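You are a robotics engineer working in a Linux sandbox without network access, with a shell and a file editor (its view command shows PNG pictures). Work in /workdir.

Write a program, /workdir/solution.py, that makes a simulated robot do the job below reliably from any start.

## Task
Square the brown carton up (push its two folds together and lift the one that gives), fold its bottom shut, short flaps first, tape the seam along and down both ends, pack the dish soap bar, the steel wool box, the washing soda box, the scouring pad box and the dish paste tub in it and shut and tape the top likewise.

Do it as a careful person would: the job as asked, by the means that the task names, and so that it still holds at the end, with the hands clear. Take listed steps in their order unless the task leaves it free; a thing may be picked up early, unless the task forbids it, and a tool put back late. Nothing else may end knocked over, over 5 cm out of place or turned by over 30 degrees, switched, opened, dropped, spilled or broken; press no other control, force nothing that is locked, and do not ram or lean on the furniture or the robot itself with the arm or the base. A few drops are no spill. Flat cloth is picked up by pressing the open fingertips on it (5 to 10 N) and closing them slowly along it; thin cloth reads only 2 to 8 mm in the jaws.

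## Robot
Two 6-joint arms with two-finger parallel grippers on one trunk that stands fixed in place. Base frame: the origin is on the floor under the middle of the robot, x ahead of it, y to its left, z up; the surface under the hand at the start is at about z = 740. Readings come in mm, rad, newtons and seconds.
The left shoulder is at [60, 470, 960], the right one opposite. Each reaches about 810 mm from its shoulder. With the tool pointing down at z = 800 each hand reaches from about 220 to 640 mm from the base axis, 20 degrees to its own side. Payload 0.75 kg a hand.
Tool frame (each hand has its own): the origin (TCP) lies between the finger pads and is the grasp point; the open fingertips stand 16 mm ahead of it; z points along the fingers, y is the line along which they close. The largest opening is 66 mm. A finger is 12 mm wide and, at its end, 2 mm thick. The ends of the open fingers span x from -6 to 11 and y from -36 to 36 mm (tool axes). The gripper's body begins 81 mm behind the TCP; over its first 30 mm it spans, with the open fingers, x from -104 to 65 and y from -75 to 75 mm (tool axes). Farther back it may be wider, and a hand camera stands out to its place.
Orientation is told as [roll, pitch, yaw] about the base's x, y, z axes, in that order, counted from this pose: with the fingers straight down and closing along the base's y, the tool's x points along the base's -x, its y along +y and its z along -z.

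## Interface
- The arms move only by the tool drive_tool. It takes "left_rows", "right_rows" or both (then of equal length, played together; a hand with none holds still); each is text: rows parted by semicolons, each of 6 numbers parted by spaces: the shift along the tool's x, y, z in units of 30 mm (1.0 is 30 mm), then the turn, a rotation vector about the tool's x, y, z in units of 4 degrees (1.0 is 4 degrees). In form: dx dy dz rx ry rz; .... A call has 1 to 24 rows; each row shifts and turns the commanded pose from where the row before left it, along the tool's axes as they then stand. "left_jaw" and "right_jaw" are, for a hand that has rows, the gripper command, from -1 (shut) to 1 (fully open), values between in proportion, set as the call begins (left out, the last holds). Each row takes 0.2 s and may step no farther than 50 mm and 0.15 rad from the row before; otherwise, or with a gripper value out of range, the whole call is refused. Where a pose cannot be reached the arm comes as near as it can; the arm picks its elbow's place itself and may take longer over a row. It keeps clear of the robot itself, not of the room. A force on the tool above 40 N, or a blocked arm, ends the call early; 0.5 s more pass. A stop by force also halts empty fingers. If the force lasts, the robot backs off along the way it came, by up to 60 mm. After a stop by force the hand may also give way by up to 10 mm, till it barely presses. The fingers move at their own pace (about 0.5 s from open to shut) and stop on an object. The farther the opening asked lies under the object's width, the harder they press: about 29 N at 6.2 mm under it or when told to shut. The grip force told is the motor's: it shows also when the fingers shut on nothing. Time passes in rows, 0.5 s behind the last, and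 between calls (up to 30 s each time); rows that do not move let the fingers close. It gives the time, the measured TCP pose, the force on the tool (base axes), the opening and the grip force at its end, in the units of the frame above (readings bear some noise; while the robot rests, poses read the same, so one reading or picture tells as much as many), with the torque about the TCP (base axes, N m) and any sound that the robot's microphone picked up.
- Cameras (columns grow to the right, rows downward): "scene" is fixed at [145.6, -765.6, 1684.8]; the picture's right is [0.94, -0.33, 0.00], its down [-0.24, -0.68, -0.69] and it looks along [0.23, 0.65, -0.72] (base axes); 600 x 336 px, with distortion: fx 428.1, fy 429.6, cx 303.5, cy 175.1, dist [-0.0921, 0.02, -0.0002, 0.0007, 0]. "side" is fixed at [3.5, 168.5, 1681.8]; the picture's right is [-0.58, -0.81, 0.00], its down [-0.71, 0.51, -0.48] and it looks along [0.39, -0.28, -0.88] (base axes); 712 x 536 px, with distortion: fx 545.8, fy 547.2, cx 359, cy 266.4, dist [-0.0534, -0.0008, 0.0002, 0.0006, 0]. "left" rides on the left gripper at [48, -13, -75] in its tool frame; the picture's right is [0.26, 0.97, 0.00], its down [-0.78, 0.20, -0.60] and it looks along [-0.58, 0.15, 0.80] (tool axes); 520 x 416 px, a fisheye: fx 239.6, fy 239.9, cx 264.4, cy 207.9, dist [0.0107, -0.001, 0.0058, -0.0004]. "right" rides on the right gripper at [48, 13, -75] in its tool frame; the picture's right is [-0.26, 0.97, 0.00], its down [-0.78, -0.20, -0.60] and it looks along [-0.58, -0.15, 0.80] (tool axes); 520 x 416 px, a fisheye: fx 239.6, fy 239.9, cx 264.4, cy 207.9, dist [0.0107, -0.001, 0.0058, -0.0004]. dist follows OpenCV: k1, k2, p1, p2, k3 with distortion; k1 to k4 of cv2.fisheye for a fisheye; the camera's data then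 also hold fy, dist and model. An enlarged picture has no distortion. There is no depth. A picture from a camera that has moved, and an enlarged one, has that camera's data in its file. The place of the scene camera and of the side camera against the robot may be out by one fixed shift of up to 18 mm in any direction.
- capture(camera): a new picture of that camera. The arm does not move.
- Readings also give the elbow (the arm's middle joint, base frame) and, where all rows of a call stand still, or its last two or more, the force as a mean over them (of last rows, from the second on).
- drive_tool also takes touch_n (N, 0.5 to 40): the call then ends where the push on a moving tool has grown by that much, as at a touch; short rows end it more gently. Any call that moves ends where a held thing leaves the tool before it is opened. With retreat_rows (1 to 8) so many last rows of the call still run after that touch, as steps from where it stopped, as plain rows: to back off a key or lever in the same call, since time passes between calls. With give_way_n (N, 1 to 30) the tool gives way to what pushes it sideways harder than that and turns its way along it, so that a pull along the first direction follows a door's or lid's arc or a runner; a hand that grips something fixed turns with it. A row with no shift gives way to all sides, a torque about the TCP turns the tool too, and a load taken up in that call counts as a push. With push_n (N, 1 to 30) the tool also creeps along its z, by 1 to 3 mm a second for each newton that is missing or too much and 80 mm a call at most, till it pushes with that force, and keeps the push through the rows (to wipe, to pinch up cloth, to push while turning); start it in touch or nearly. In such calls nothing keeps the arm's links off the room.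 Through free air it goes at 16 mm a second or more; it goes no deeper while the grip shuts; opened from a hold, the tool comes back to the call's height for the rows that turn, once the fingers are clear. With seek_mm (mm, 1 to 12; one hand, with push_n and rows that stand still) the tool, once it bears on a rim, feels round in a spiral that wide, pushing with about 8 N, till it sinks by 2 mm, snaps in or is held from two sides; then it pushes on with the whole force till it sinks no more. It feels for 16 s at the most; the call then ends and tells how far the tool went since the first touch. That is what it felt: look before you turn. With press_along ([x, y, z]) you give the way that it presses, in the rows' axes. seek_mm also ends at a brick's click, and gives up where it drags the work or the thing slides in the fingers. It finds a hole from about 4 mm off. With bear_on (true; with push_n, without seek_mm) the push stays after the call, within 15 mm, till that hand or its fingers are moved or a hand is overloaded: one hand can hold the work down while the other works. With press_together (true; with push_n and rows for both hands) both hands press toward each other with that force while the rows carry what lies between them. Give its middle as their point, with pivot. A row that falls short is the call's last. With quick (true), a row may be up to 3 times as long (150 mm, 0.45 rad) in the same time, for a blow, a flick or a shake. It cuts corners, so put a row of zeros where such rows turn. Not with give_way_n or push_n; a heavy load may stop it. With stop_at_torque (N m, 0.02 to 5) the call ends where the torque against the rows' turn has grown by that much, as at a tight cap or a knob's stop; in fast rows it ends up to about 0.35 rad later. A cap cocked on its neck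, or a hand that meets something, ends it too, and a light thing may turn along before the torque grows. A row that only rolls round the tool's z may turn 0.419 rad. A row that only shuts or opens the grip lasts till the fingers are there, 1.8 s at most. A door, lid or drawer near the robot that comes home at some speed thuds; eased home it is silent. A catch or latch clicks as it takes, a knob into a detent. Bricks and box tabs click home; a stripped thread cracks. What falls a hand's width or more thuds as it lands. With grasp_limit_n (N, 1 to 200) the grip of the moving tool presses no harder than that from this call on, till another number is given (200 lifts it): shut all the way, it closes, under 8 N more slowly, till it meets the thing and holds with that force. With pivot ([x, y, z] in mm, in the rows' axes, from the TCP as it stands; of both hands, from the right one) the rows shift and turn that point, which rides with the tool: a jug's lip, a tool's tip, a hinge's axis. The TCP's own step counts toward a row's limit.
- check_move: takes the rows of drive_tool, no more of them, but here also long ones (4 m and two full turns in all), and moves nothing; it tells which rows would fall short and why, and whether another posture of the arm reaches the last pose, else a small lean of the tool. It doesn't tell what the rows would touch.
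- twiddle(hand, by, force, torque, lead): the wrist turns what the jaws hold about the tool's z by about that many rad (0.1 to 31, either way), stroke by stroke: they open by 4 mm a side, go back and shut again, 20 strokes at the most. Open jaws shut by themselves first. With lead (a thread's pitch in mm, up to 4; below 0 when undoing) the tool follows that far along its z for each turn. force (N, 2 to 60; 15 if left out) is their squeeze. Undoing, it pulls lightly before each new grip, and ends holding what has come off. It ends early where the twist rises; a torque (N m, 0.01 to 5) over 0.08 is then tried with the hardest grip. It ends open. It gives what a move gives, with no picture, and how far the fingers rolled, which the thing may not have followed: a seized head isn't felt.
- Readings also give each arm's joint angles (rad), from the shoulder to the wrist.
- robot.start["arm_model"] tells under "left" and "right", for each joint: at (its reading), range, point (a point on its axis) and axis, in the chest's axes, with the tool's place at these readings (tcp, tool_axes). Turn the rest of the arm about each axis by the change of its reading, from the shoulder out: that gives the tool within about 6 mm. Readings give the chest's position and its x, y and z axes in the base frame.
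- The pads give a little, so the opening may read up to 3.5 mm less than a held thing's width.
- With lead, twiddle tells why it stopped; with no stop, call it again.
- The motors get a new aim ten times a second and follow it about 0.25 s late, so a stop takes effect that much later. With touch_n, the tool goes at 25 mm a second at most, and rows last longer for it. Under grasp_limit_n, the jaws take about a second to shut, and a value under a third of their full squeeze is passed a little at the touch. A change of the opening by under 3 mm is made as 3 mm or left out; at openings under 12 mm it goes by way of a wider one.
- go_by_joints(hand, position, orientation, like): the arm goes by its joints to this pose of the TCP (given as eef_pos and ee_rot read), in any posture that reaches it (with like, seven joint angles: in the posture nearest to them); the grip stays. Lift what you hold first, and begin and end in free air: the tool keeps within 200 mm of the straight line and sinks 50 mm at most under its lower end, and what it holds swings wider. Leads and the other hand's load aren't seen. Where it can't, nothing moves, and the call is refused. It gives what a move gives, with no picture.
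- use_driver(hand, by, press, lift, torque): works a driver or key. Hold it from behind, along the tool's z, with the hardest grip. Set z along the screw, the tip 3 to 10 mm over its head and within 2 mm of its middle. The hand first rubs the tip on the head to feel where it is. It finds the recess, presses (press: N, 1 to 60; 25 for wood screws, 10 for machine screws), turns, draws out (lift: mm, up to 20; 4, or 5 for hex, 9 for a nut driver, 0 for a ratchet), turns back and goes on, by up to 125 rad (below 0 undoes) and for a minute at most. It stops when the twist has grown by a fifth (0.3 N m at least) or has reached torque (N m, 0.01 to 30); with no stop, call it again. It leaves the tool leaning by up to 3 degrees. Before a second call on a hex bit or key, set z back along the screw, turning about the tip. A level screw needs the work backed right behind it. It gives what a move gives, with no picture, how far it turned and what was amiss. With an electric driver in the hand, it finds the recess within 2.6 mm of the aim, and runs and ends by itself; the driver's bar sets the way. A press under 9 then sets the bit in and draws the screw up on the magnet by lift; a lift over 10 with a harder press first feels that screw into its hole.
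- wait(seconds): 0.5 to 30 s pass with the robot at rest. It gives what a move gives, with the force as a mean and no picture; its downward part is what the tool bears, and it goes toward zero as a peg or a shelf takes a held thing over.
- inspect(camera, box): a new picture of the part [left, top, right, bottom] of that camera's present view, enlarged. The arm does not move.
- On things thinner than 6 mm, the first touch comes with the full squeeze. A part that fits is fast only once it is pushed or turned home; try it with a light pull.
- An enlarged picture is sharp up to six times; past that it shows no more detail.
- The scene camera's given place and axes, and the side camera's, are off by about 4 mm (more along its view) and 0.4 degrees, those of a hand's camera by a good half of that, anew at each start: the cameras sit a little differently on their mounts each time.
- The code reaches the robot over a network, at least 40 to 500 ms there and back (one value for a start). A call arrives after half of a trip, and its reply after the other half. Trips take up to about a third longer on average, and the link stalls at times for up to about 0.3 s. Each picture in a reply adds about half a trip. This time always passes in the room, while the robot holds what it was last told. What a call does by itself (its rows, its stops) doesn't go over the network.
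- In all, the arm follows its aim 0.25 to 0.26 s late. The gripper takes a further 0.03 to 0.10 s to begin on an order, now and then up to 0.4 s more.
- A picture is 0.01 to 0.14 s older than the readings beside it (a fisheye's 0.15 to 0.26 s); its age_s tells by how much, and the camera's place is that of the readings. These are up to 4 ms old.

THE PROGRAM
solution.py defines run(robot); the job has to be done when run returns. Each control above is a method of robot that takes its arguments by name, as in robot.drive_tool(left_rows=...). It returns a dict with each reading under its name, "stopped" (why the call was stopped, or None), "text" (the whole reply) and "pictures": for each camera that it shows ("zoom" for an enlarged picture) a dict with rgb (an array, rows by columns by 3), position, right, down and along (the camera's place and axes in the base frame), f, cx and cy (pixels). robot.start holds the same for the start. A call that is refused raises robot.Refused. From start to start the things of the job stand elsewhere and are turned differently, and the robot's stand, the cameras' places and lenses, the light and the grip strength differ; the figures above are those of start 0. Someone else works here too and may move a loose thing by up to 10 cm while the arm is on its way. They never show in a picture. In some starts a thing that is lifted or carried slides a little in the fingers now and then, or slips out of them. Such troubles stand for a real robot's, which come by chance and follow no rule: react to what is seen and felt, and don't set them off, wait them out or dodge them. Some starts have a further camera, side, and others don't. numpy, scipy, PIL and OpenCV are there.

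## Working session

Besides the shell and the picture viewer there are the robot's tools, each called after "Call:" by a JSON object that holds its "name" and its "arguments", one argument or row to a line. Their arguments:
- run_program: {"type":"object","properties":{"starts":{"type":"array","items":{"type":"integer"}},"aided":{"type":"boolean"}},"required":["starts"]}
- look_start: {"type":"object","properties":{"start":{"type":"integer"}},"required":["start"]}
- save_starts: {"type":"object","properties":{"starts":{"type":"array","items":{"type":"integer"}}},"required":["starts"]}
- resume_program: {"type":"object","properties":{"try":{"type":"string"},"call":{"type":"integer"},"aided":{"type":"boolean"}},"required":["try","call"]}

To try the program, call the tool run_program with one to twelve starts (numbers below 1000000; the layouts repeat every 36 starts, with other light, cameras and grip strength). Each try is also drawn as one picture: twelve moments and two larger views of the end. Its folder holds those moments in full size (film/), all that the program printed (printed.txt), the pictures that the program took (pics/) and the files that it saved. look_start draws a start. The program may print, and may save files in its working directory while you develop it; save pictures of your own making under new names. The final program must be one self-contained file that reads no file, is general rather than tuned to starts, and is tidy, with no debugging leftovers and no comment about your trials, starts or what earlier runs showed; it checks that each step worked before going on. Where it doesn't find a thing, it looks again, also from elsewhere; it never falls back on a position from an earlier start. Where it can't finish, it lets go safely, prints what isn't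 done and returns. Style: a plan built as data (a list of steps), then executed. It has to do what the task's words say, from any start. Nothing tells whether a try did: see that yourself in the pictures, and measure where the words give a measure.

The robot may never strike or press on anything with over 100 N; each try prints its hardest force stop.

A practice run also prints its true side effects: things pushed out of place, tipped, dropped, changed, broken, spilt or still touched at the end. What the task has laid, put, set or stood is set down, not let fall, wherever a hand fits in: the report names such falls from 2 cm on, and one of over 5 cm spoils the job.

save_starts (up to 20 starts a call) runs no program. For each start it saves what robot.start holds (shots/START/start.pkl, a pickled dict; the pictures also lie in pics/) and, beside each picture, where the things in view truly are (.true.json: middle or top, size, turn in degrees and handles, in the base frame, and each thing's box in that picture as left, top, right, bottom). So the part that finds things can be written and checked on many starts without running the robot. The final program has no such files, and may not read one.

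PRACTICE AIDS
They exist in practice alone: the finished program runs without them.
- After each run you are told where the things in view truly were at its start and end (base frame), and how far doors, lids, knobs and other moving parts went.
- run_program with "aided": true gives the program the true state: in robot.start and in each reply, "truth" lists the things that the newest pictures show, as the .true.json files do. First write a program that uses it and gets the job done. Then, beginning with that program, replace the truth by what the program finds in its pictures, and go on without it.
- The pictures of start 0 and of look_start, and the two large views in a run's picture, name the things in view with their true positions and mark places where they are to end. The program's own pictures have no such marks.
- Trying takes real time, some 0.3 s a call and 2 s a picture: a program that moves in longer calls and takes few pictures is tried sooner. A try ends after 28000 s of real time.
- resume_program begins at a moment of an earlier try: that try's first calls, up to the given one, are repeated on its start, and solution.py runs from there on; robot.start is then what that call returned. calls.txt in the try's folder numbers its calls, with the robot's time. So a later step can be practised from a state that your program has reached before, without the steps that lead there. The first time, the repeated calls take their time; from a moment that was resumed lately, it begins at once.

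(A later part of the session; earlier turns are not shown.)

Call:
{"name": "run_program", "arguments": {
  "starts": [3,20,26,30,39,56,62],
  "aided": true
}}

```text
start 3: the program ran to its end; ended at 314 s after 140 calls; force stops 0; side effects: none; picture: runs/079_start3/film.png
truly, at the start (base frame, mm): brown carton middle [441.0, 70.0, 742.0], turned -90.0 degrees; dish soap bar middle [347.0, -230.0, 755.0], turned -94.0 degrees; brown carton inside top [396.0, 70.0, 813.0], turned -90.0 degrees; steel wool box middle [425.0, -255.0, 760.0], turned -92.0 degrees; washing soda box middle [506.0, -255.0, 758.0], turned -89.0 degrees; scouring pad box middle [596.0, -247.0, 759.0], turned 72.0 degrees; dish paste tub middle [713.0, -333.0, 759.0], turned 21.0 degrees; brown carton left bottom flap middle [359.0, 100.0, 748.0], turned to 0.0 degrees (shut 90.0, open 0.0); brown carton front bottom flap middle [355.0, 70.0, 742.0], turned to 0.0 degrees (shut 90.0, open 0.0); brown carton left wall middle [441.0, 100.0, 748.0], turned to 2.0 degrees (shut 90.0, open 0.0); brown carton back bottom flap middle [355.0, -70.0, 751.0], turned to 0.0 degrees (shut 90.0, open 0.0); brown carton left top flap middle [523.0, 100.0, 748.0], turned to 0.0 degrees (shut 90.0, open 0.0); brown carton back wall middle [441.0, -70.0, 751.0], turned to 178.0 degrees (shut 90.0, open 0.0); brown carton front top flap middle [527.0, 70.0, 742.0], turned to 0.0 degrees (shut 90.0, open 0.0); brown carton right bottom flap middle [359.0, -100.0, 744.0], turned to -0.0 degrees (shut 90.0, open 0.0); brown carton right wall middle [441.0, -100.0, 744.0], turned to 2.0 degrees (shut 90.0, open 0.0)
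truly, at the end (base frame, mm): brown carton middle [442.0, 71.0, 742.0], turned -91.0 degrees; dish soap bar middle [347.0, -230.0, 755.0], turned -94.0 degrees; brown carton inside top [397.0, 71.0, 813.0], turned -91.0 degrees; steel wool box middle [425.0, -255.0, 760.0], turned -92.0 degrees; washing soda box middle [506.0, -255.0, 758.0], turned -89.0 degrees; scouring pad box middle [628.0, -329.0, 759.0], turned 17.0 degrees; dish paste tub middle [713.0, -333.0, 759.0], turned 21.0 degrees; brown carton right bottom flap middle [358.0, -99.0, 744.0], turned to 0.0 degrees (shut 90.0, open 0.0); brown carton back bottom flap middle [354.0, -69.0, 751.0], turned to 0.0 degrees (shut 90.0, open 0.0); brown carton right wall middle [440.0, -100.0, 744.0], turned to 2.0 degrees (shut 90.0, open 0.0); brown carton back wall middle [441.0, -69.0, 751.0], turned to 178.0 degrees (shut 90.0, open 0.0); brown carton left bottom flap middle [360.0, 101.0, 748.0], turned to 0.0 degrees (shut 90.0, open 0.0); brown carton left wall middle [442.0, 101.0, 748.0], turned to 2.0 degrees (shut 90.0, open 0.0); brown carton front bottom flap middle [356.0, 71.0, 742.0], turned to -0.0 degrees (shut 90.0, open 0.0); folded blue t-shirt middle [461.0, -424.0, 770.0], turned -89.0 degrees; brown carton right top flap middle [523.0, -100.0, 744.0], turned to -0.0 degrees (shut 90.0, open 0.0)
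truly, parts that move: brown carton left bottom flap turns from 90 (shut) to 0 (open) degrees: 0 at the start, 0 to 0 on the way, 0 at the end; brown carton front bottom flap turns from 90 (shut) to 0 (open) degrees: 0 at the start, 0 to 0 on the way, -0 at the end; brown carton left wall turns from 90 (shut) to 0 (open) degrees: 2 at the start, 2 to 2 on the way, 2 at the end; brown carton back bottom flap turns from 90 (shut) to 0 (open) degrees: 0 at the start, 0 to 0 on the way, 0 at the end; brown carton left top flap turns from 90 (shut) to 0 (open) degrees: 0 at the start, 0 to 0 on the way, 0 at the end; brown carton back wall turns from 90 (shut) to 0 (open) degrees: 178 at the start, 178 to 178 on the way, 178 at the end; brown carton front top flap turns from 90 (shut) to 0 (open) degrees: 0 at the start, 0 to 0 on the way, 0 at the end; brown carton right bottom flap turns from 90 (shut) to 0 (open) degrees: -0 at the start, -0 to -0 on the way, 0 at the end
undone []

start 20: the program ran to its end; ended at 261 s after 140 calls; force stops 0; side effects: none; picture: runs/079_start20/film.png
truly, at the start (base frame, mm): brown carton middle [441.0, 70.0, 742.0], turned -90.0 degrees; dish soap bar middle [344.0, -255.0, 755.0], turned -88.0 degrees; brown carton inside top [396.0, 70.0, 813.0], turned -90.0 degrees; steel wool box middle [425.0, -255.0, 760.0], turned -92.0 degrees; washing soda box middle [506.0, -255.0, 758.0], turned -89.0 degrees; scouring pad box middle [587.0, -255.0, 759.0], turned -91.0 degrees; dish paste tub middle [650.0, -343.0, 759.0], turned -104.0 degrees; brown carton left wall middle [441.0, 100.0, 748.0], turned to 2.0 degrees (shut 90.0, open 0.0); brown carton left bottom flap middle [359.0, 100.0,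 748.0], turned to 0.0 degrees (shut 90.0, open 0.0); folded blue t-shirt middle [461.0, -424.0, 770.0], turned -89.0 degrees; brown carton front bottom flap middle [355.0, 70.0, 742.0], turned to 0.0 degrees (shut 90.0, open 0.0); folded cream t-shirt middle [467.0, -419.0, 750.0], turned -91.0 degrees; brown carton left top flap middle [523.0, 100.0, 748.0], turned to 0.0 degrees (shut 90.0, open 0.0); brown carton front top flap middle [527.0, 70.0, 742.0], turned to 0.0 degrees (shut 90.0, open 0.0); brown carton back wall middle [441.0, -70.0, 751.0], turned to 178.0 degrees (shut 90.0, open 0.0); brown carton back bottom flap middle [355.0, -70.0, 751.0], turned to 0.0 degrees (shut 90.0, open 0.0)
truly, at the end (base frame, mm): brown carton middle [439.0, 73.0, 742.0], turned -91.0 degrees; dish soap bar middle [344.0, -255.0, 755.0], turned -88.0 degrees; brown carton inside top [394.0, 74.0, 813.0], turned -91.0 degrees; steel wool box middle [425.0, -255.0, 760.0], turned -92.0 degrees; washing soda box middle [506.0, -255.0, 758.0], turned -89.0 degrees; scouring pad box middle [656.0, -438.0, 759.0], turned 141.0 degrees; dish paste tub middle [699.0, -375.0, 759.0], turned -41.0 degrees; brown carton right bottom flap middle [352.0, -95.0, 744.0], turned to -0.0 degrees (shut 90.0, open 0.0); brown carton back bottom flap middle [349.0, -65.0, 751.0], turned to 0.0 degrees (shut 90.0, open 0.0); brown carton right wall middle [435.0, -97.0, 744.0], turned to 2.0 degrees (shut 90.0, open 0.0); brown carton back wall middle [435.0, -67.0, 751.0], turned to 178.0 degrees (shut 90.0, open 0.0); brown carton left bottom flap middle [357.0, 105.0, 748.0], turned to 0.0 degrees (shut 90.0, open 0.0); brown carton left wall middle [440.0, 103.0, 748.0], turned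 to 2.0 degrees (shut 90.0, open 0.0); folded blue t-shirt middle [450.0, -426.0, 770.0], turned -90.0 degrees; brown carton front bottom flap middle [353.0, 75.0, 742.0], turned to 0.0 degrees (shut 90.0, open 0.0); brown carton back top flap middle [522.0, -69.0, 751.0], turned to 0.0 degrees (shut 90.0, open 0.0)
truly, parts that move: brown carton left wall turns from 90 (shut) to 0 (open) degrees: 2 at the start, 2 to 2 on the way, 2 at the end; brown carton left bottom flap turns from 90 (shut) to 0 (open) degrees: 0 at the start, 0 to 0 on the way, 0 at the end; brown carton front bottom flap turns from 90 (shut) to 0 (open) degrees: 0 at the start, 0 to 0 on the way, 0 at the end; brown carton left top flap turns from 90 (shut) to 0 (open) degrees: 0 at the start, 0 to 0 on the way, 0 at the end; brown carton front top flap turns from 90 (shut) to 0 (open) degrees: 0 at the start, 0 to 0 on the way, 0 at the end; brown carton back wall turns from 90 (shut) to 0 (open) degrees: 178 at the start, 178 to 178 on the way, 178 at the end; brown carton back bottom flap turns from 90 (shut) to 0 (open) degrees: 0 at the start, 0 to 0 on the way, 0 at the end; brown carton right bottom flap turns from 90 (shut) to 0 (open) degrees: -0 at the start, -0 to -0 on the way, -0 at the end
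undone []

start 26: the program ran to its end; ended at 247 s after 136 calls; force stops 0; side effects: none; picture: runs/079_start26/film.png
truly, at the start (base frame, mm): brown carton middle [391.0, 120.0, 742.0], turned -90.0 degrees; dish soap bar middle [294.0, -205.0, 755.0], turned -88.0 degrees; brown carton inside top [346.0, 120.0, 813.0], turned -90.0 degrees; steel wool box middle [375.0, -205.0, 760.0], turned -92.0 degrees; washing soda box middle [456.0, -205.0, 758.0], turned -89.0 degrees; scouring pad box middle [537.0, -205.0, 759.0], turned -91.0 degrees; dish paste tub middle [656.0, -283.0, 759.0], turned -178.0 degrees; brown carton left bottom flap middle [309.0, 150.0, 748.0], turned to 0.0 degrees (shut 90.0, open 0.0); brown carton front bottom flap middle [305.0, 120.0, 742.0], turned to 0.0 degrees (shut 90.0, open 0.0); brown carton right bottom flap middle [309.0, -50.0, 744.0], turned to -0.0 degrees (shut 90.0, open 0.0); brown carton back bottom flap middle [305.0, -20.0, 751.0], turned to 0.0 degrees (shut 90.0, open 0.0); brown carton right wall middle [391.0, -50.0, 744.0], turned to 2.0 degrees (shut 90.0, open 0.0); brown carton left wall middle [391.0, 150.0, 748.0], turned to 2.0 degrees (shut 90.0, open 0.0); brown carton back wall middle [391.0, -20.0, 751.0], turned to 178.0 degrees (shut 90.0, open 0.0); brown carton right top flap middle [473.0, -50.0, 744.0], turned to -0.0 degrees (shut 90.0, open 0.0); brown carton back top flap middle [477.0, -20.0, 751.0], turned to 0.0 degrees (shut 90.0, open 0.0)
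truly, at the end (base frame, mm): brown carton middle [391.0, 120.0, 742.0], turned -90.0 degrees; dish soap bar middle [294.0, -205.0, 755.0], turned -88.0 degrees; brown carton inside top [346.0, 120.0, 813.0], turned -90.0 degrees; steel wool box middle [375.0, -205.0, 760.0], turned -92.0 degrees; washing soda box middle [453.0, -199.0, 758.0], turned -86.0 degrees; scouring pad box middle [638.0, -207.0, 759.0], turned -156.0 degrees; dish paste tub middle [656.0, -283.0, 759.0], turned -178.0 degrees; folded blue t-shirt middle [411.0, -374.0, 770.0], turned -89.0 degrees; brown carton left bottom flap middle [309.0, 150.0, 748.0], turned to 0.0 degrees (shut 90.0, open 0.0); brown carton left wall middle [391.0, 150.0, 748.0], turned to 2.0 degrees (shut 90.0, open 0.0); folded cream t-shirt middle [417.0, -369.0, 750.0], turned -91.0 degrees; brown carton right bottom flap middle [309.0, -50.0, 744.0], turned to -0.0 degrees (shut 90.0, open 0.0); brown carton right wall middle [391.0, -50.0, 744.0], turned to 2.0 degrees (shut 90.0, open 0.0); brown carton front bottom flap middle [305.0, 120.0, 742.0], turned to 0.0 degrees (shut 90.0, open 0.0); brown carton back bottom flap middle [305.0, -20.0, 751.0], turned to 0.0 degrees (shut 90.0, open 0.0); brown carton left top flap middle [473.0, 150.0, 748.0], turned to 0.0 degrees (shut 90.0, open 0.0)
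truly, parts that move: brown carton left bottom flap turns from 90 (shut) to 0 (open) degrees: 0 at the start, 0 to 0 on the way, 0 at the end; brown carton front bottom flap turns from 90 (shut) to 0 (open) degrees: 0 at the start, 0 to 0 on the way, 0 at the end; brown carton right bottom flap turns from 90 (shut) to 0 (open) degrees: -0 at the start, -0 to -0 on the way, -0 at the end; brown carton back bottom flap turns from 90 (shut) to 0 (open) degrees: 0 at the start, 0 to 0 on the way, 0 at the end; brown carton right wall turns from 90 (shut) to 0 (open) degrees: 2 at the start, 2 to 2 on the way, 2 at the end; brown carton left wall turns from 90 (shut) to 0 (open) degrees: 2 at the start, 2 to 2 on the way, 2 at the end; brown carton back wall turns from 90 (shut) to 0 (open) degrees: 178 at the start, 178 to 178 on the way, 178 at the end; brown carton right top flap turns from 90 (shut) to 0 (open) degrees: -0 at the start, -0 to -0 on the way, -0 at the end
undone ['lay', 'show']

start 30: the program ran to its end; ended at 215 s after 105 calls; force stops 0; side effects: none; picture: runs/079_start30/film.png
truly, at the start (base frame, mm): brown carton middle [391.0, 120.0, 742.0], turned -90.0 degrees; dish soap bar middle [294.0, -205.0, 755.0], turned -88.0 degrees; brown carton inside top [346.0, 120.0, 813.0], turned -90.0 degrees; steel wool box middle [623.0, -295.0, 760.0], turned -3.0 degrees; washing soda box middle [383.0, -213.0, 758.0], turned -13.0 degrees; scouring pad box middle [482.0, -204.0, 759.0], turned -92.0 degrees; dish paste tub middle [621.0, -195.0, 759.0], turned -90.0 degrees; brown carton left bottom flap middle [309.0, 150.0, 748.0], turned to 0.0 degrees (shut 90.0, open 0.0); brown carton left wall middle [391.0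, 150.0, 748.0], turned to 2.0 degrees (shut 90.0, open 0.0); brown carton front bottom flap middle [305.0, 120.0, 742.0], turned to 0.0 degrees (shut 90.0, open 0.0); brown carton left top flap middle [473.0, 150.0, 748.0], turned to 0.0 degrees (shut 90.0, open 0.0); brown carton back bottom flap middle [305.0, -20.0, 751.0], turned to 0.0 degrees (shut 90.0, open 0.0); brown carton front top flap middle [477.0, 120.0, 742.0], turned to 0.0 degrees (shut 90.0, open 0.0); brown carton back wall middle [391.0, -20.0, 751.0], turned to 178.0 degrees (shut 90.0, open 0.0); brown carton right bottom flap middle [309.0, -50.0, 744.0], turned to -0.0 degrees (shut 90.0, open 0.0); folded blue t-shirt middle [411.0, -374.0, 770.0], turned -89.0 degrees
truly, at the end (base frame, mm): brown carton middle [391.0, 120.0, 742.0], turned -90.0 degrees; dish soap bar middle [294.0, -205.0, 755.0], turned -88.0 degrees; brown carton inside top [346.0, 120.0, 813.0], turned -90.0 degrees; steel wool box middle [625.0, -304.0, 760.0], turned -19.0 degrees; washing soda box middle [383.0, -213.0, 758.0], turned -13.0 degrees; scouring pad box middle [482.0, -204.0, 759.0], turned -92.0 degrees; dish paste tub middle [726.0, -312.0, 759.0], turned -82.0 degrees; folded blue t-shirt middle [403.0, -382.0, 770.0], turned -87.0 degrees; brown carton left bottom flap middle [309.0, 150.0, 748.0], turned to 0.0 degrees (shut 90.0, open 0.0); brown carton left wall middle [391.0, 150.0, 748.0], turned to 2.0 degrees (shut 90.0, open 0.0); folded cream t-shirt middle [408.0, -376.0, 750.0], turned -90.0 degrees; brown carton right bottom flap middle [309.0, -50.0, 744.0], turned to -0.0 degrees (shut 90.0, open 0.0); brown carton right wall middle [391.0, -50.0, 744.0], turned to 2.0 degrees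 (shut 90.0, open 0.0); brown carton front bottom flap middle [305.0, 120.0, 742.0], turned to 0.0 degrees (shut 90.0, open 0.0); brown carton back bottom flap middle [305.0, -20.0, 751.0], turned to 0.0 degrees (shut 90.0, open 0.0); brown carton left top flap middle [473.0, 150.0, 748.0], turned to 0.0 degrees (shut 90.0, open 0.0)
truly, parts that move: brown carton left bottom flap turns from 90 (shut) to 0 (open) degrees: 0 at the start, 0 to 0 on the way, 0 at the end; brown carton left wall turns from 90 (shut) to 0 (open) degrees: 2 at the start, 2 to 2 on the way, 2 at the end; brown carton front bottom flap turns from 90 (shut) to 0 (open) degrees: 0 at the start, 0 to 0 on the way, 0 at the end; brown carton left top flap turns from 90 (shut) to 0 (open) degrees: 0 at the start, 0 to 0 on the way, 0 at the end; brown carton back bottom flap turns from 90 (shut) to 0 (open) degrees: 0 at the start, 0 to 0 on the way, 0 at the end; brown carton front top flap turns from 90 (shut) to 0 (open) degrees: 0 at the start, 0 to 0 on the way, 0 at the end; brown carton back wall turns from 90 (shut) to 0 (open) degrees: 178 at the start, 178 to 178 on the way, 178 at the end; brown carton right bottom flap turns from 90 (shut) to 0 (open) degrees: -0 at the start, -0 to -0 on the way, -0 at the end
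undone []

start 39: the program ran to its end; ended at 347 s after 194 calls; force stops 0; side effects: none; picture: runs/079_start39/film.png
truly, at the start (base frame, mm): brown carton middle [441.0, 70.0, 742.0], turned -90.0 degrees; dish soap bar middle [347.0, -230.0, 755.0], turned -94.0 degrees; brown carton inside top [396.0, 70.0, 813.0], turned -90.0 degrees; steel wool box middle [425.0, -255.0, 760.0], turned -92.0 degrees; washing soda box middle [506.0, -255.0, 758.0], turned -89.0 degrees; scouring pad box middle [596.0, -247.0, 759.0], turned 72.0 degrees; dish paste tub middle [713.0, -333.0, 759.0], turned 21.0 degrees; brown carton right bottom flap middle [359.0, -100.0, 744.0], turned to -0.0 degrees (shut 90.0, open 0.0); brown carton back bottom flap middle [355.0, -70.0, 751.0], turned to 0.0 degrees (shut 90.0, open 0.0); brown carton left bottom flap middle [359.0, 100.0, 748.0], turned to 0.0 degrees (shut 90.0, open 0.0); brown carton front bottom flap middle [355.0, 70.0, 742.0], turned to 0.0 degrees (shut 90.0, open 0.0); brown carton right wall middle [441.0, -100.0, 744.0], turned to 2.0 degrees (shut 90.0, open 0.0); brown carton back wall middle [441.0, -70.0, 751.0], turned to 178.0 degrees (shut 90.0, open 0.0); folded blue t-shirt middle [461.0, -424.0, 770.0], turned -89.0 degrees; brown carton left wall middle [441.0, 100.0, 748.0], turned to 2.0 degrees (shut 90.0, open 0.0); folded cream t-shirt middle [467.0, -418.0, 750.0], turned -91.0 degrees
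truly, at the end (base frame, mm): brown carton middle [441.0, 70.0, 742.0], turned -90.0 degrees; dish soap bar middle [347.0, -230.0, 755.0], turned -94.0 degrees; brown carton inside top [397.0, 71.0, 813.0], turned -90.0 degrees; steel wool box middle [425.0, -255.0, 760.0], turned -92.0 degrees; washing soda box middle [494.0, -249.0, 758.0], turned -102.0 degrees; scouring pad box middle [539.0, -314.0, 765.0], turned -42.0 degrees; dish paste tub middle [727.0, -336.0, 759.0], turned 19.0 degrees; brown carton right bottom flap middle [358.0, -99.0, 744.0], turned to -0.0 degrees (shut 90.0, open 0.0); brown carton back bottom flap middle [354.0, -69.0, 751.0], turned to 0.0 degrees (shut 90.0, open 0.0); brown carton right wall middle [440.0, -100.0, 744.0], turned to 2.0 degrees (shut 90.0, open 0.0); brown carton back wall middle [440.0, -70.0, 751.0], turned to 178.0 degrees (shut 90.0, open 0.0); brown carton left bottom flap middle [359.0, 101.0, 748.0], turned to 0.0 degrees (shut 90.0, open 0.0); folded blue t-shirt middle [459.0, -425.0, 770.0], turned -88.0 degrees; brown carton left wall middle [441.0, 100.0, 748.0], turned to 2.0 degrees (shut 90.0, open 0.0); brown carton right top flap middle [523.0, -100.0, 744.0], turned to -0.0 degrees (shut 90.0, open 0.0); brown carton back top flap middle [527.0, -70.0, 750.0], turned to 0.1 degrees (shut 90.0, open 0.0)
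truly, parts that move: brown carton right bottom flap turns from 90 (shut) to 0 (open) degrees: -0 at the start, -0 to -0 on the way, -0 at the end; brown carton back bottom flap turns from 90 (shut) to 0 (open) degrees: 0 at the start, 0 to 0 on the way, 0 at the end; brown carton left bottom flap turns from 90 (shut) to 0 (open) degrees: 0 at the start, 0 to 0 on the way, 0 at the end; brown carton front bottom flap turns from 90 (shut) to 0 (open) degrees: 0 at the start, 0 to 0 on the way, 0 at the end; brown carton right wall turns from 90 (shut) to 0 (open) degrees: 2 at the start, 2 to 2 on the way, 2 at the end; brown carton back wall turns from 90 (shut) to 0 (open) degrees: 178 at the start, 178 to 178 on the way, 178 at the end; brown carton left wall turns from 90 (shut) to 0 (open) degrees: 2 at the start, 2 to 2 on the way, 2 at the end; brown carton right top flap turns from 90 (shut) to 0 (open) degrees: -0 at the start, -0 to -0 on the way, -0 at the end
undone []

start 56: the program ran to its end; ended at 284 s after 129 calls; force stops 0; side effects: none; picture: runs/079_start56/film.png
truly, at the start (base frame, mm): brown carton middle [441.0, 70.0, 742.0], turned -90.0 degrees; dish soap bar middle [344.0, -255.0, 755.0], turned -88.0 degrees; brown carton inside top [396.0, 70.0, 813.0], turned -90.0 degrees; steel wool box middle [425.0, -255.0, 760.0], turned -92.0 degrees; washing soda box middle [506.0, -255.0, 758.0], turned -89.0 degrees; scouring pad box middle [587.0, -255.0, 759.0], turned -91.0 degrees; dish paste tub middle [650.0, -343.0, 759.0], turned -104.0 degrees; folded blue t-shirt middle [461.0, -424.0, 770.0], turned -89.0 degrees; folded cream t-shirt middle [467.0, -419.0, 750.0], turned -91.0 degrees; brown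 carton left bottom flap middle [359.0, 100.0, 748.0], turned to 0.0 degrees (shut 90.0, open 0.0); brown carton front bottom flap middle [355.0, 70.0, 742.0], turned to 0.0 degrees (shut 90.0, open 0.0); brown carton left wall middle [441.0, 100.0, 748.0], turned to 2.0 degrees (shut 90.0, open 0.0); brown carton back bottom flap middle [355.0, -70.0, 751.0], turned to 0.0 degrees (shut 90.0, open 0.0); brown carton back wall middle [441.0, -70.0, 751.0], turned to 178.0 degrees (shut 90.0, open 0.0); brown carton right bottom flap middle [359.0, -100.0, 744.0], turned to -0.0 degrees (shut 90.0, open 0.0); brown carton left top flap middle [523.0, 100.0, 748.0], turned to 0.0 degrees (shut 90.0, open 0.0)
truly, at the end (base frame, mm): brown carton middle [441.0, 70.0, 742.0], turned -91.0 degrees; dish soap bar middle [344.0, -255.0, 755.0], turned -88.0 degrees; brown carton inside top [396.0, 71.0, 813.0], turned -91.0 degrees; steel wool box middle [425.0, -255.0, 760.0], turned -92.0 degrees; washing soda box middle [506.0, -255.0, 758.0], turned -89.0 degrees; scouring pad box middle [639.0, -422.0, 759.0], turned 165.0 degrees; dish paste tub middle [650.0, -343.0, 759.0], turned -104.0 degrees; brown carton right bottom flap middle [356.0, -98.0, 744.0], turned to -0.0 degrees (shut 90.0, open 0.0); brown carton back bottom flap middle [352.0, -68.0, 751.0], turned to 0.0 degrees (shut 90.0, open 0.0); brown carton right wall middle [438.0, -100.0, 744.0], turned to 2.0 degrees (shut 90.0, open 0.0); brown carton back wall middle [438.0, -70.0, 751.0], turned to 178.0 degrees (shut 90.0, open 0.0); brown carton left bottom flap middle [359.0, 102.0, 748.0], turned to 0.0 degrees (shut 90.0, open 0.0); folded blue t-shirt middle [459.0, -427.0, 770.0], turned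 -89.0 degrees; brown carton left wall middle [441.0, 100.0, 748.0], turned to 2.0 degrees (shut 90.0, open 0.0); brown carton right top flap middle [520.0, -101.0, 744.0], turned to -0.0 degrees (shut 90.0, open 0.0); brown carton front bottom flap middle [354.0, 72.0, 742.0], turned to 0.0 degrees (shut 90.0, open 0.0)
truly, parts that move: brown carton left bottom flap turns from 90 (shut) to 0 (open) degrees: 0 at the start, 0 to 0 on the way, 0 at the end; brown carton front bottom flap turns from 90 (shut) to 0 (open) degrees: 0 at the start, 0 to 0 on the way, 0 at the end; brown carton left wall turns from 90 (shut) to 0 (open) degrees: 2 at the start, 2 to 2 on the way, 2 at the end; brown carton back bottom flap turns from 90 (shut) to 0 (open) degrees: 0 at the start, 0 to 0 on the way, 0 at the end; brown carton back wall turns from 90 (shut) to 0 (open) degrees: 178 at the start, 178 to 178 on the way, 178 at the end; brown carton right bottom flap turns from 90 (shut) to 0 (open) degrees: -0 at the start, -0 to -0 on the way, -0 at the end; brown carton left top flap turns from 90 (shut) to 0 (open) degrees: 0 at the start, 0 to 0 on the way, 0 at the end; brown carton right wall turns from 90 (shut) to 0 (open) degrees: 2 at the start, 2 to 2 on the way, 2 at the end
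undone []

start 62: the program ran to its end; ended at 318 s after 151 calls; force stops 0; side effects: none; picture: runs/079_start62/film.png
truly, at the start (base frame, mm): brown carton middle [391.0, 120.0, 742.0], turned -90.0 degrees; dish soap bar middle [294.0, -205.0, 755.0], turned -88.0 degrees; brown carton inside top [346.0, 120.0, 813.0], turned -90.0 degrees; steel wool box middle [375.0, -205.0, 760.0], turned -92.0 degrees; washing soda box middle [456.0, -205.0, 758.0], turned -89.0 degrees; scouring pad box middle [537.0, -205.0, 759.0], turned -91.0 degrees; dish paste tub middle [656.0, -283.0, 759.0], turned -178.0 degrees; brown carton back wall middle [391.0, -20.0, 751.0], turned to 178.0 degrees (shut 90.0, open 0.0); brown carton right bottom flap middle [309.0, -50.0, 744.0], turned to -0.0 degrees (shut 90.0, open 0.0); brown carton back bottom flap middle [305.0, -20.0, 751.0], turned to 0.0 degrees (shut 90.0, open 0.0); brown carton left bottom flap middle [309.0, 150.0, 748.0], turned to 0.0 degrees (shut 90.0, open 0.0); brown carton back top flap middle [477.0, -20.0, 751.0], turned to 0.0 degrees (shut 90.0, open 0.0); brown carton left wall middle [391.0, 150.0, 748.0], turned to 2.0 degrees (shut 90.0, open 0.0); brown carton front bottom flap middle [305.0, 120.0, 742.0], turned to 0.0 degrees (shut 90.0, open 0.0); folded blue t-shirt middle [411.0, -374.0, 770.0], turned -89.0 degrees; folded cream t-shirt middle [417.0, -368.0, 750.0], turned -91.0 degrees
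truly, at the end (base frame, mm): brown carton middle [391.0, 120.0, 742.0], turned -90.0 degrees; dish soap bar middle [294.0, -205.0, 755.0], turned -88.0 degrees; brown carton inside top [346.0, 120.0, 813.0], turned -90.0 degrees; steel wool box middle [375.0, -205.0, 760.0], turned -92.0 degrees; washing soda box middle [456.0, -205.0, 758.0], turned -89.0 degrees; scouring pad box middle [612.0, -357.0, 759.0], turned 158.0 degrees; dish paste tub middle [656.0, -283.0, 759.0], turned -178.0 degrees; folded blue t-shirt middle [411.0, -374.0, 770.0], turned -89.0 degrees; brown carton left bottom flap middle [309.0, 150.0, 748.0], turned to 0.0 degrees (shut 90.0, open 0.0); brown carton left wall middle [391.0, 150.0, 748.0], turned to 2.0 degrees (shut 90.0, open 0.0); folded cream t-shirt middle [417.0, -368.0, 750.0], turned -91.0 degrees; brown carton right bottom flap middle [309.0, -50.0, 744.0], turned to -0.0 degrees (shut 90.0, open 0.0); brown carton front bottom flap middle [305.0, 120.0, 742.0], turned to 0.0 degrees (shut 90.0, open 0.0); brown carton right wall middle [391.0, -50.0, 744.0], turned to 2.0 degrees (shut 90.0, open 0.0); brown carton back bottom flap middle [305.0, -20.0, 751.0], turned to 0.0 degrees (shut 90.0, open 0.0); brown carton left top flap middle [473.0, 150.0, 748.0], turned to 0.0 degrees (shut 90.0, open 0.0)
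truly, parts that move: brown carton back wall turns from 90 (shut) to 0 (open) degrees: 178 at the start, 178 to 178 on the way, 178 at the end; brown carton right bottom flap turns from 90 (shut) to 0 (open) degrees: -0 at the start, -0 to -0 on the way, -0 at the end; brown carton back bottom flap turns from 90 (shut) to 0 (open) degrees: 0 at the start, 0 to 0 on the way, 0 at the end; brown carton left bottom flap turns from 90 (shut) to 0 (open) degrees: 0 at the start, 0 to 0 on the way, 0 at the end; brown carton back top flap turns from 90 (shut) to 0 (open) degrees: 0 at the start, 0 to 0 on the way, 0 at the end; brown carton left wall turns from 90 (shut) to 0 (open) degrees: 2 at the start, 2 to 2 on the way, 2 at the end; brown carton front bottom flap turns from 90 (shut) to 0 (open) degrees: 0 at the start, 0 to 0 on the way, 0 at the end; brown carton left top flap turns from 90 (shut) to 0 (open) degrees: 0 at the start, 0 to 0 on the way, 0 at the end
undone []
```

```bash
cd /workdir && wc -l src/*.py && grep -E "TRUE|Could|fallen:" runs/079_start26/log.txt | cut -c1-220 | tail -30; cat build.py
```

```text
   125 src/a_geometry.py
    98 src/b_arms.py
   201 src/c_rig.py
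   174 src/d_shapes.py
   165 src/e_views.py
    82 src/f_calibrate.py
   217 src/g_eyes.py
   421 src/m_job.py
   361 src/n_gun.py
   236 src/o_pack.py
   100 src/z_plan.py
  2180 total
TRUE how 1
TRUE dropped [('red tape gun', [594.0, -118.0, 778.0], 31.0, 9)] 105
Could not lay: slip
   eyes #112 fallen: [624.84, -82.33, 32.02, 772.36, 5.36, -6.49] 0.96 463
   eyes #112 fallen: [624.04, -82.14, 31.99, 772.94, 5.68, -5.55] 0.96 477
   eyes #112 fallen: [626.19, -88.27, 30.69, 796.96, 30.23, -88.4] 0.22 88
   eyes #112 fallen: [631.86, -129.96, 21.57, 791.82, -9.81, -102.63] 0.26 114
   eyes #112 fallen: [681.02, -4.97, 55.43, 792.84, -17.92, -91.07] 0.18 75
Could not lay: the fingers do not get round the handle of the tape gun
   eyes #127 fallen: [624.19, -81.49, 31.55, 772.56, 5.51, -5.73] 0.97 484
   eyes #127 fallen: [623.81, -81.45, 31.71, 772.95, 5.52, -5.4] 0.97 467
   eyes #127 fallen: [604.04, -44.68, 62.69, 792.41, 25.17, -93.1] 0.11 50
   eyes #127 fallen: [628.97, -86.43, 33.89, 791.96, -9.14, -80.42] 0.36 169
   eyes #127 fallen: [676.41, -2.88, 56.05, 792.85, -16.74, -91.33] 0.16 70
Could not lay: the fingers do not get round the handle of the tape gun
import sys,glob,argparse
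ap=argparse.ArgumentParser(); ap.add_argument('mode',nargs='?',default='dev'); ap.add_argument('-r'); ap.add_argument('-u',type=int,default=99); ap.add_argument('-f',type=int); ap.add_argument('-t',action='store_true'); ap.add_argument('-q',action='store_true'); ap.add_argument('-x'); ap.add_argument('-n',type=int,default=0); ap.add_argument('-c',default='side')
a=ap.parse_args()
s=''.join(open(f).read() for f in sorted(glob.glob('/workdir/src/*.py')))
if a.mode=='dev':
    r=None
    if a.r: t,c=a.r.split(':'); r=glob.glob(f'/workdir/runs/{t}*/state_{c}.pkl')[0]
    s+=f'\nRESUME={r!r}; UNTIL={a.u}; FIRST={a.f}; TRUTH={a.t}; NOTES={not a.q}; NOTEFROM={a.n}; EXTRA={a.x!r}; DEVCAM={a.c!r}\n'+open('/workdir/devtail.py').read()
else:
    import re
    s=re.sub(r'\n *(self|job)\.note\(.*\)(?=\n)','',s); s=re.sub(r'\n    def note\(self.*\n        pass\n','',s)
open('/workdir/solution.py','w').write(s); compile(s,'solution.py','exec'); print(len(s.split('\n')),'lines')
```

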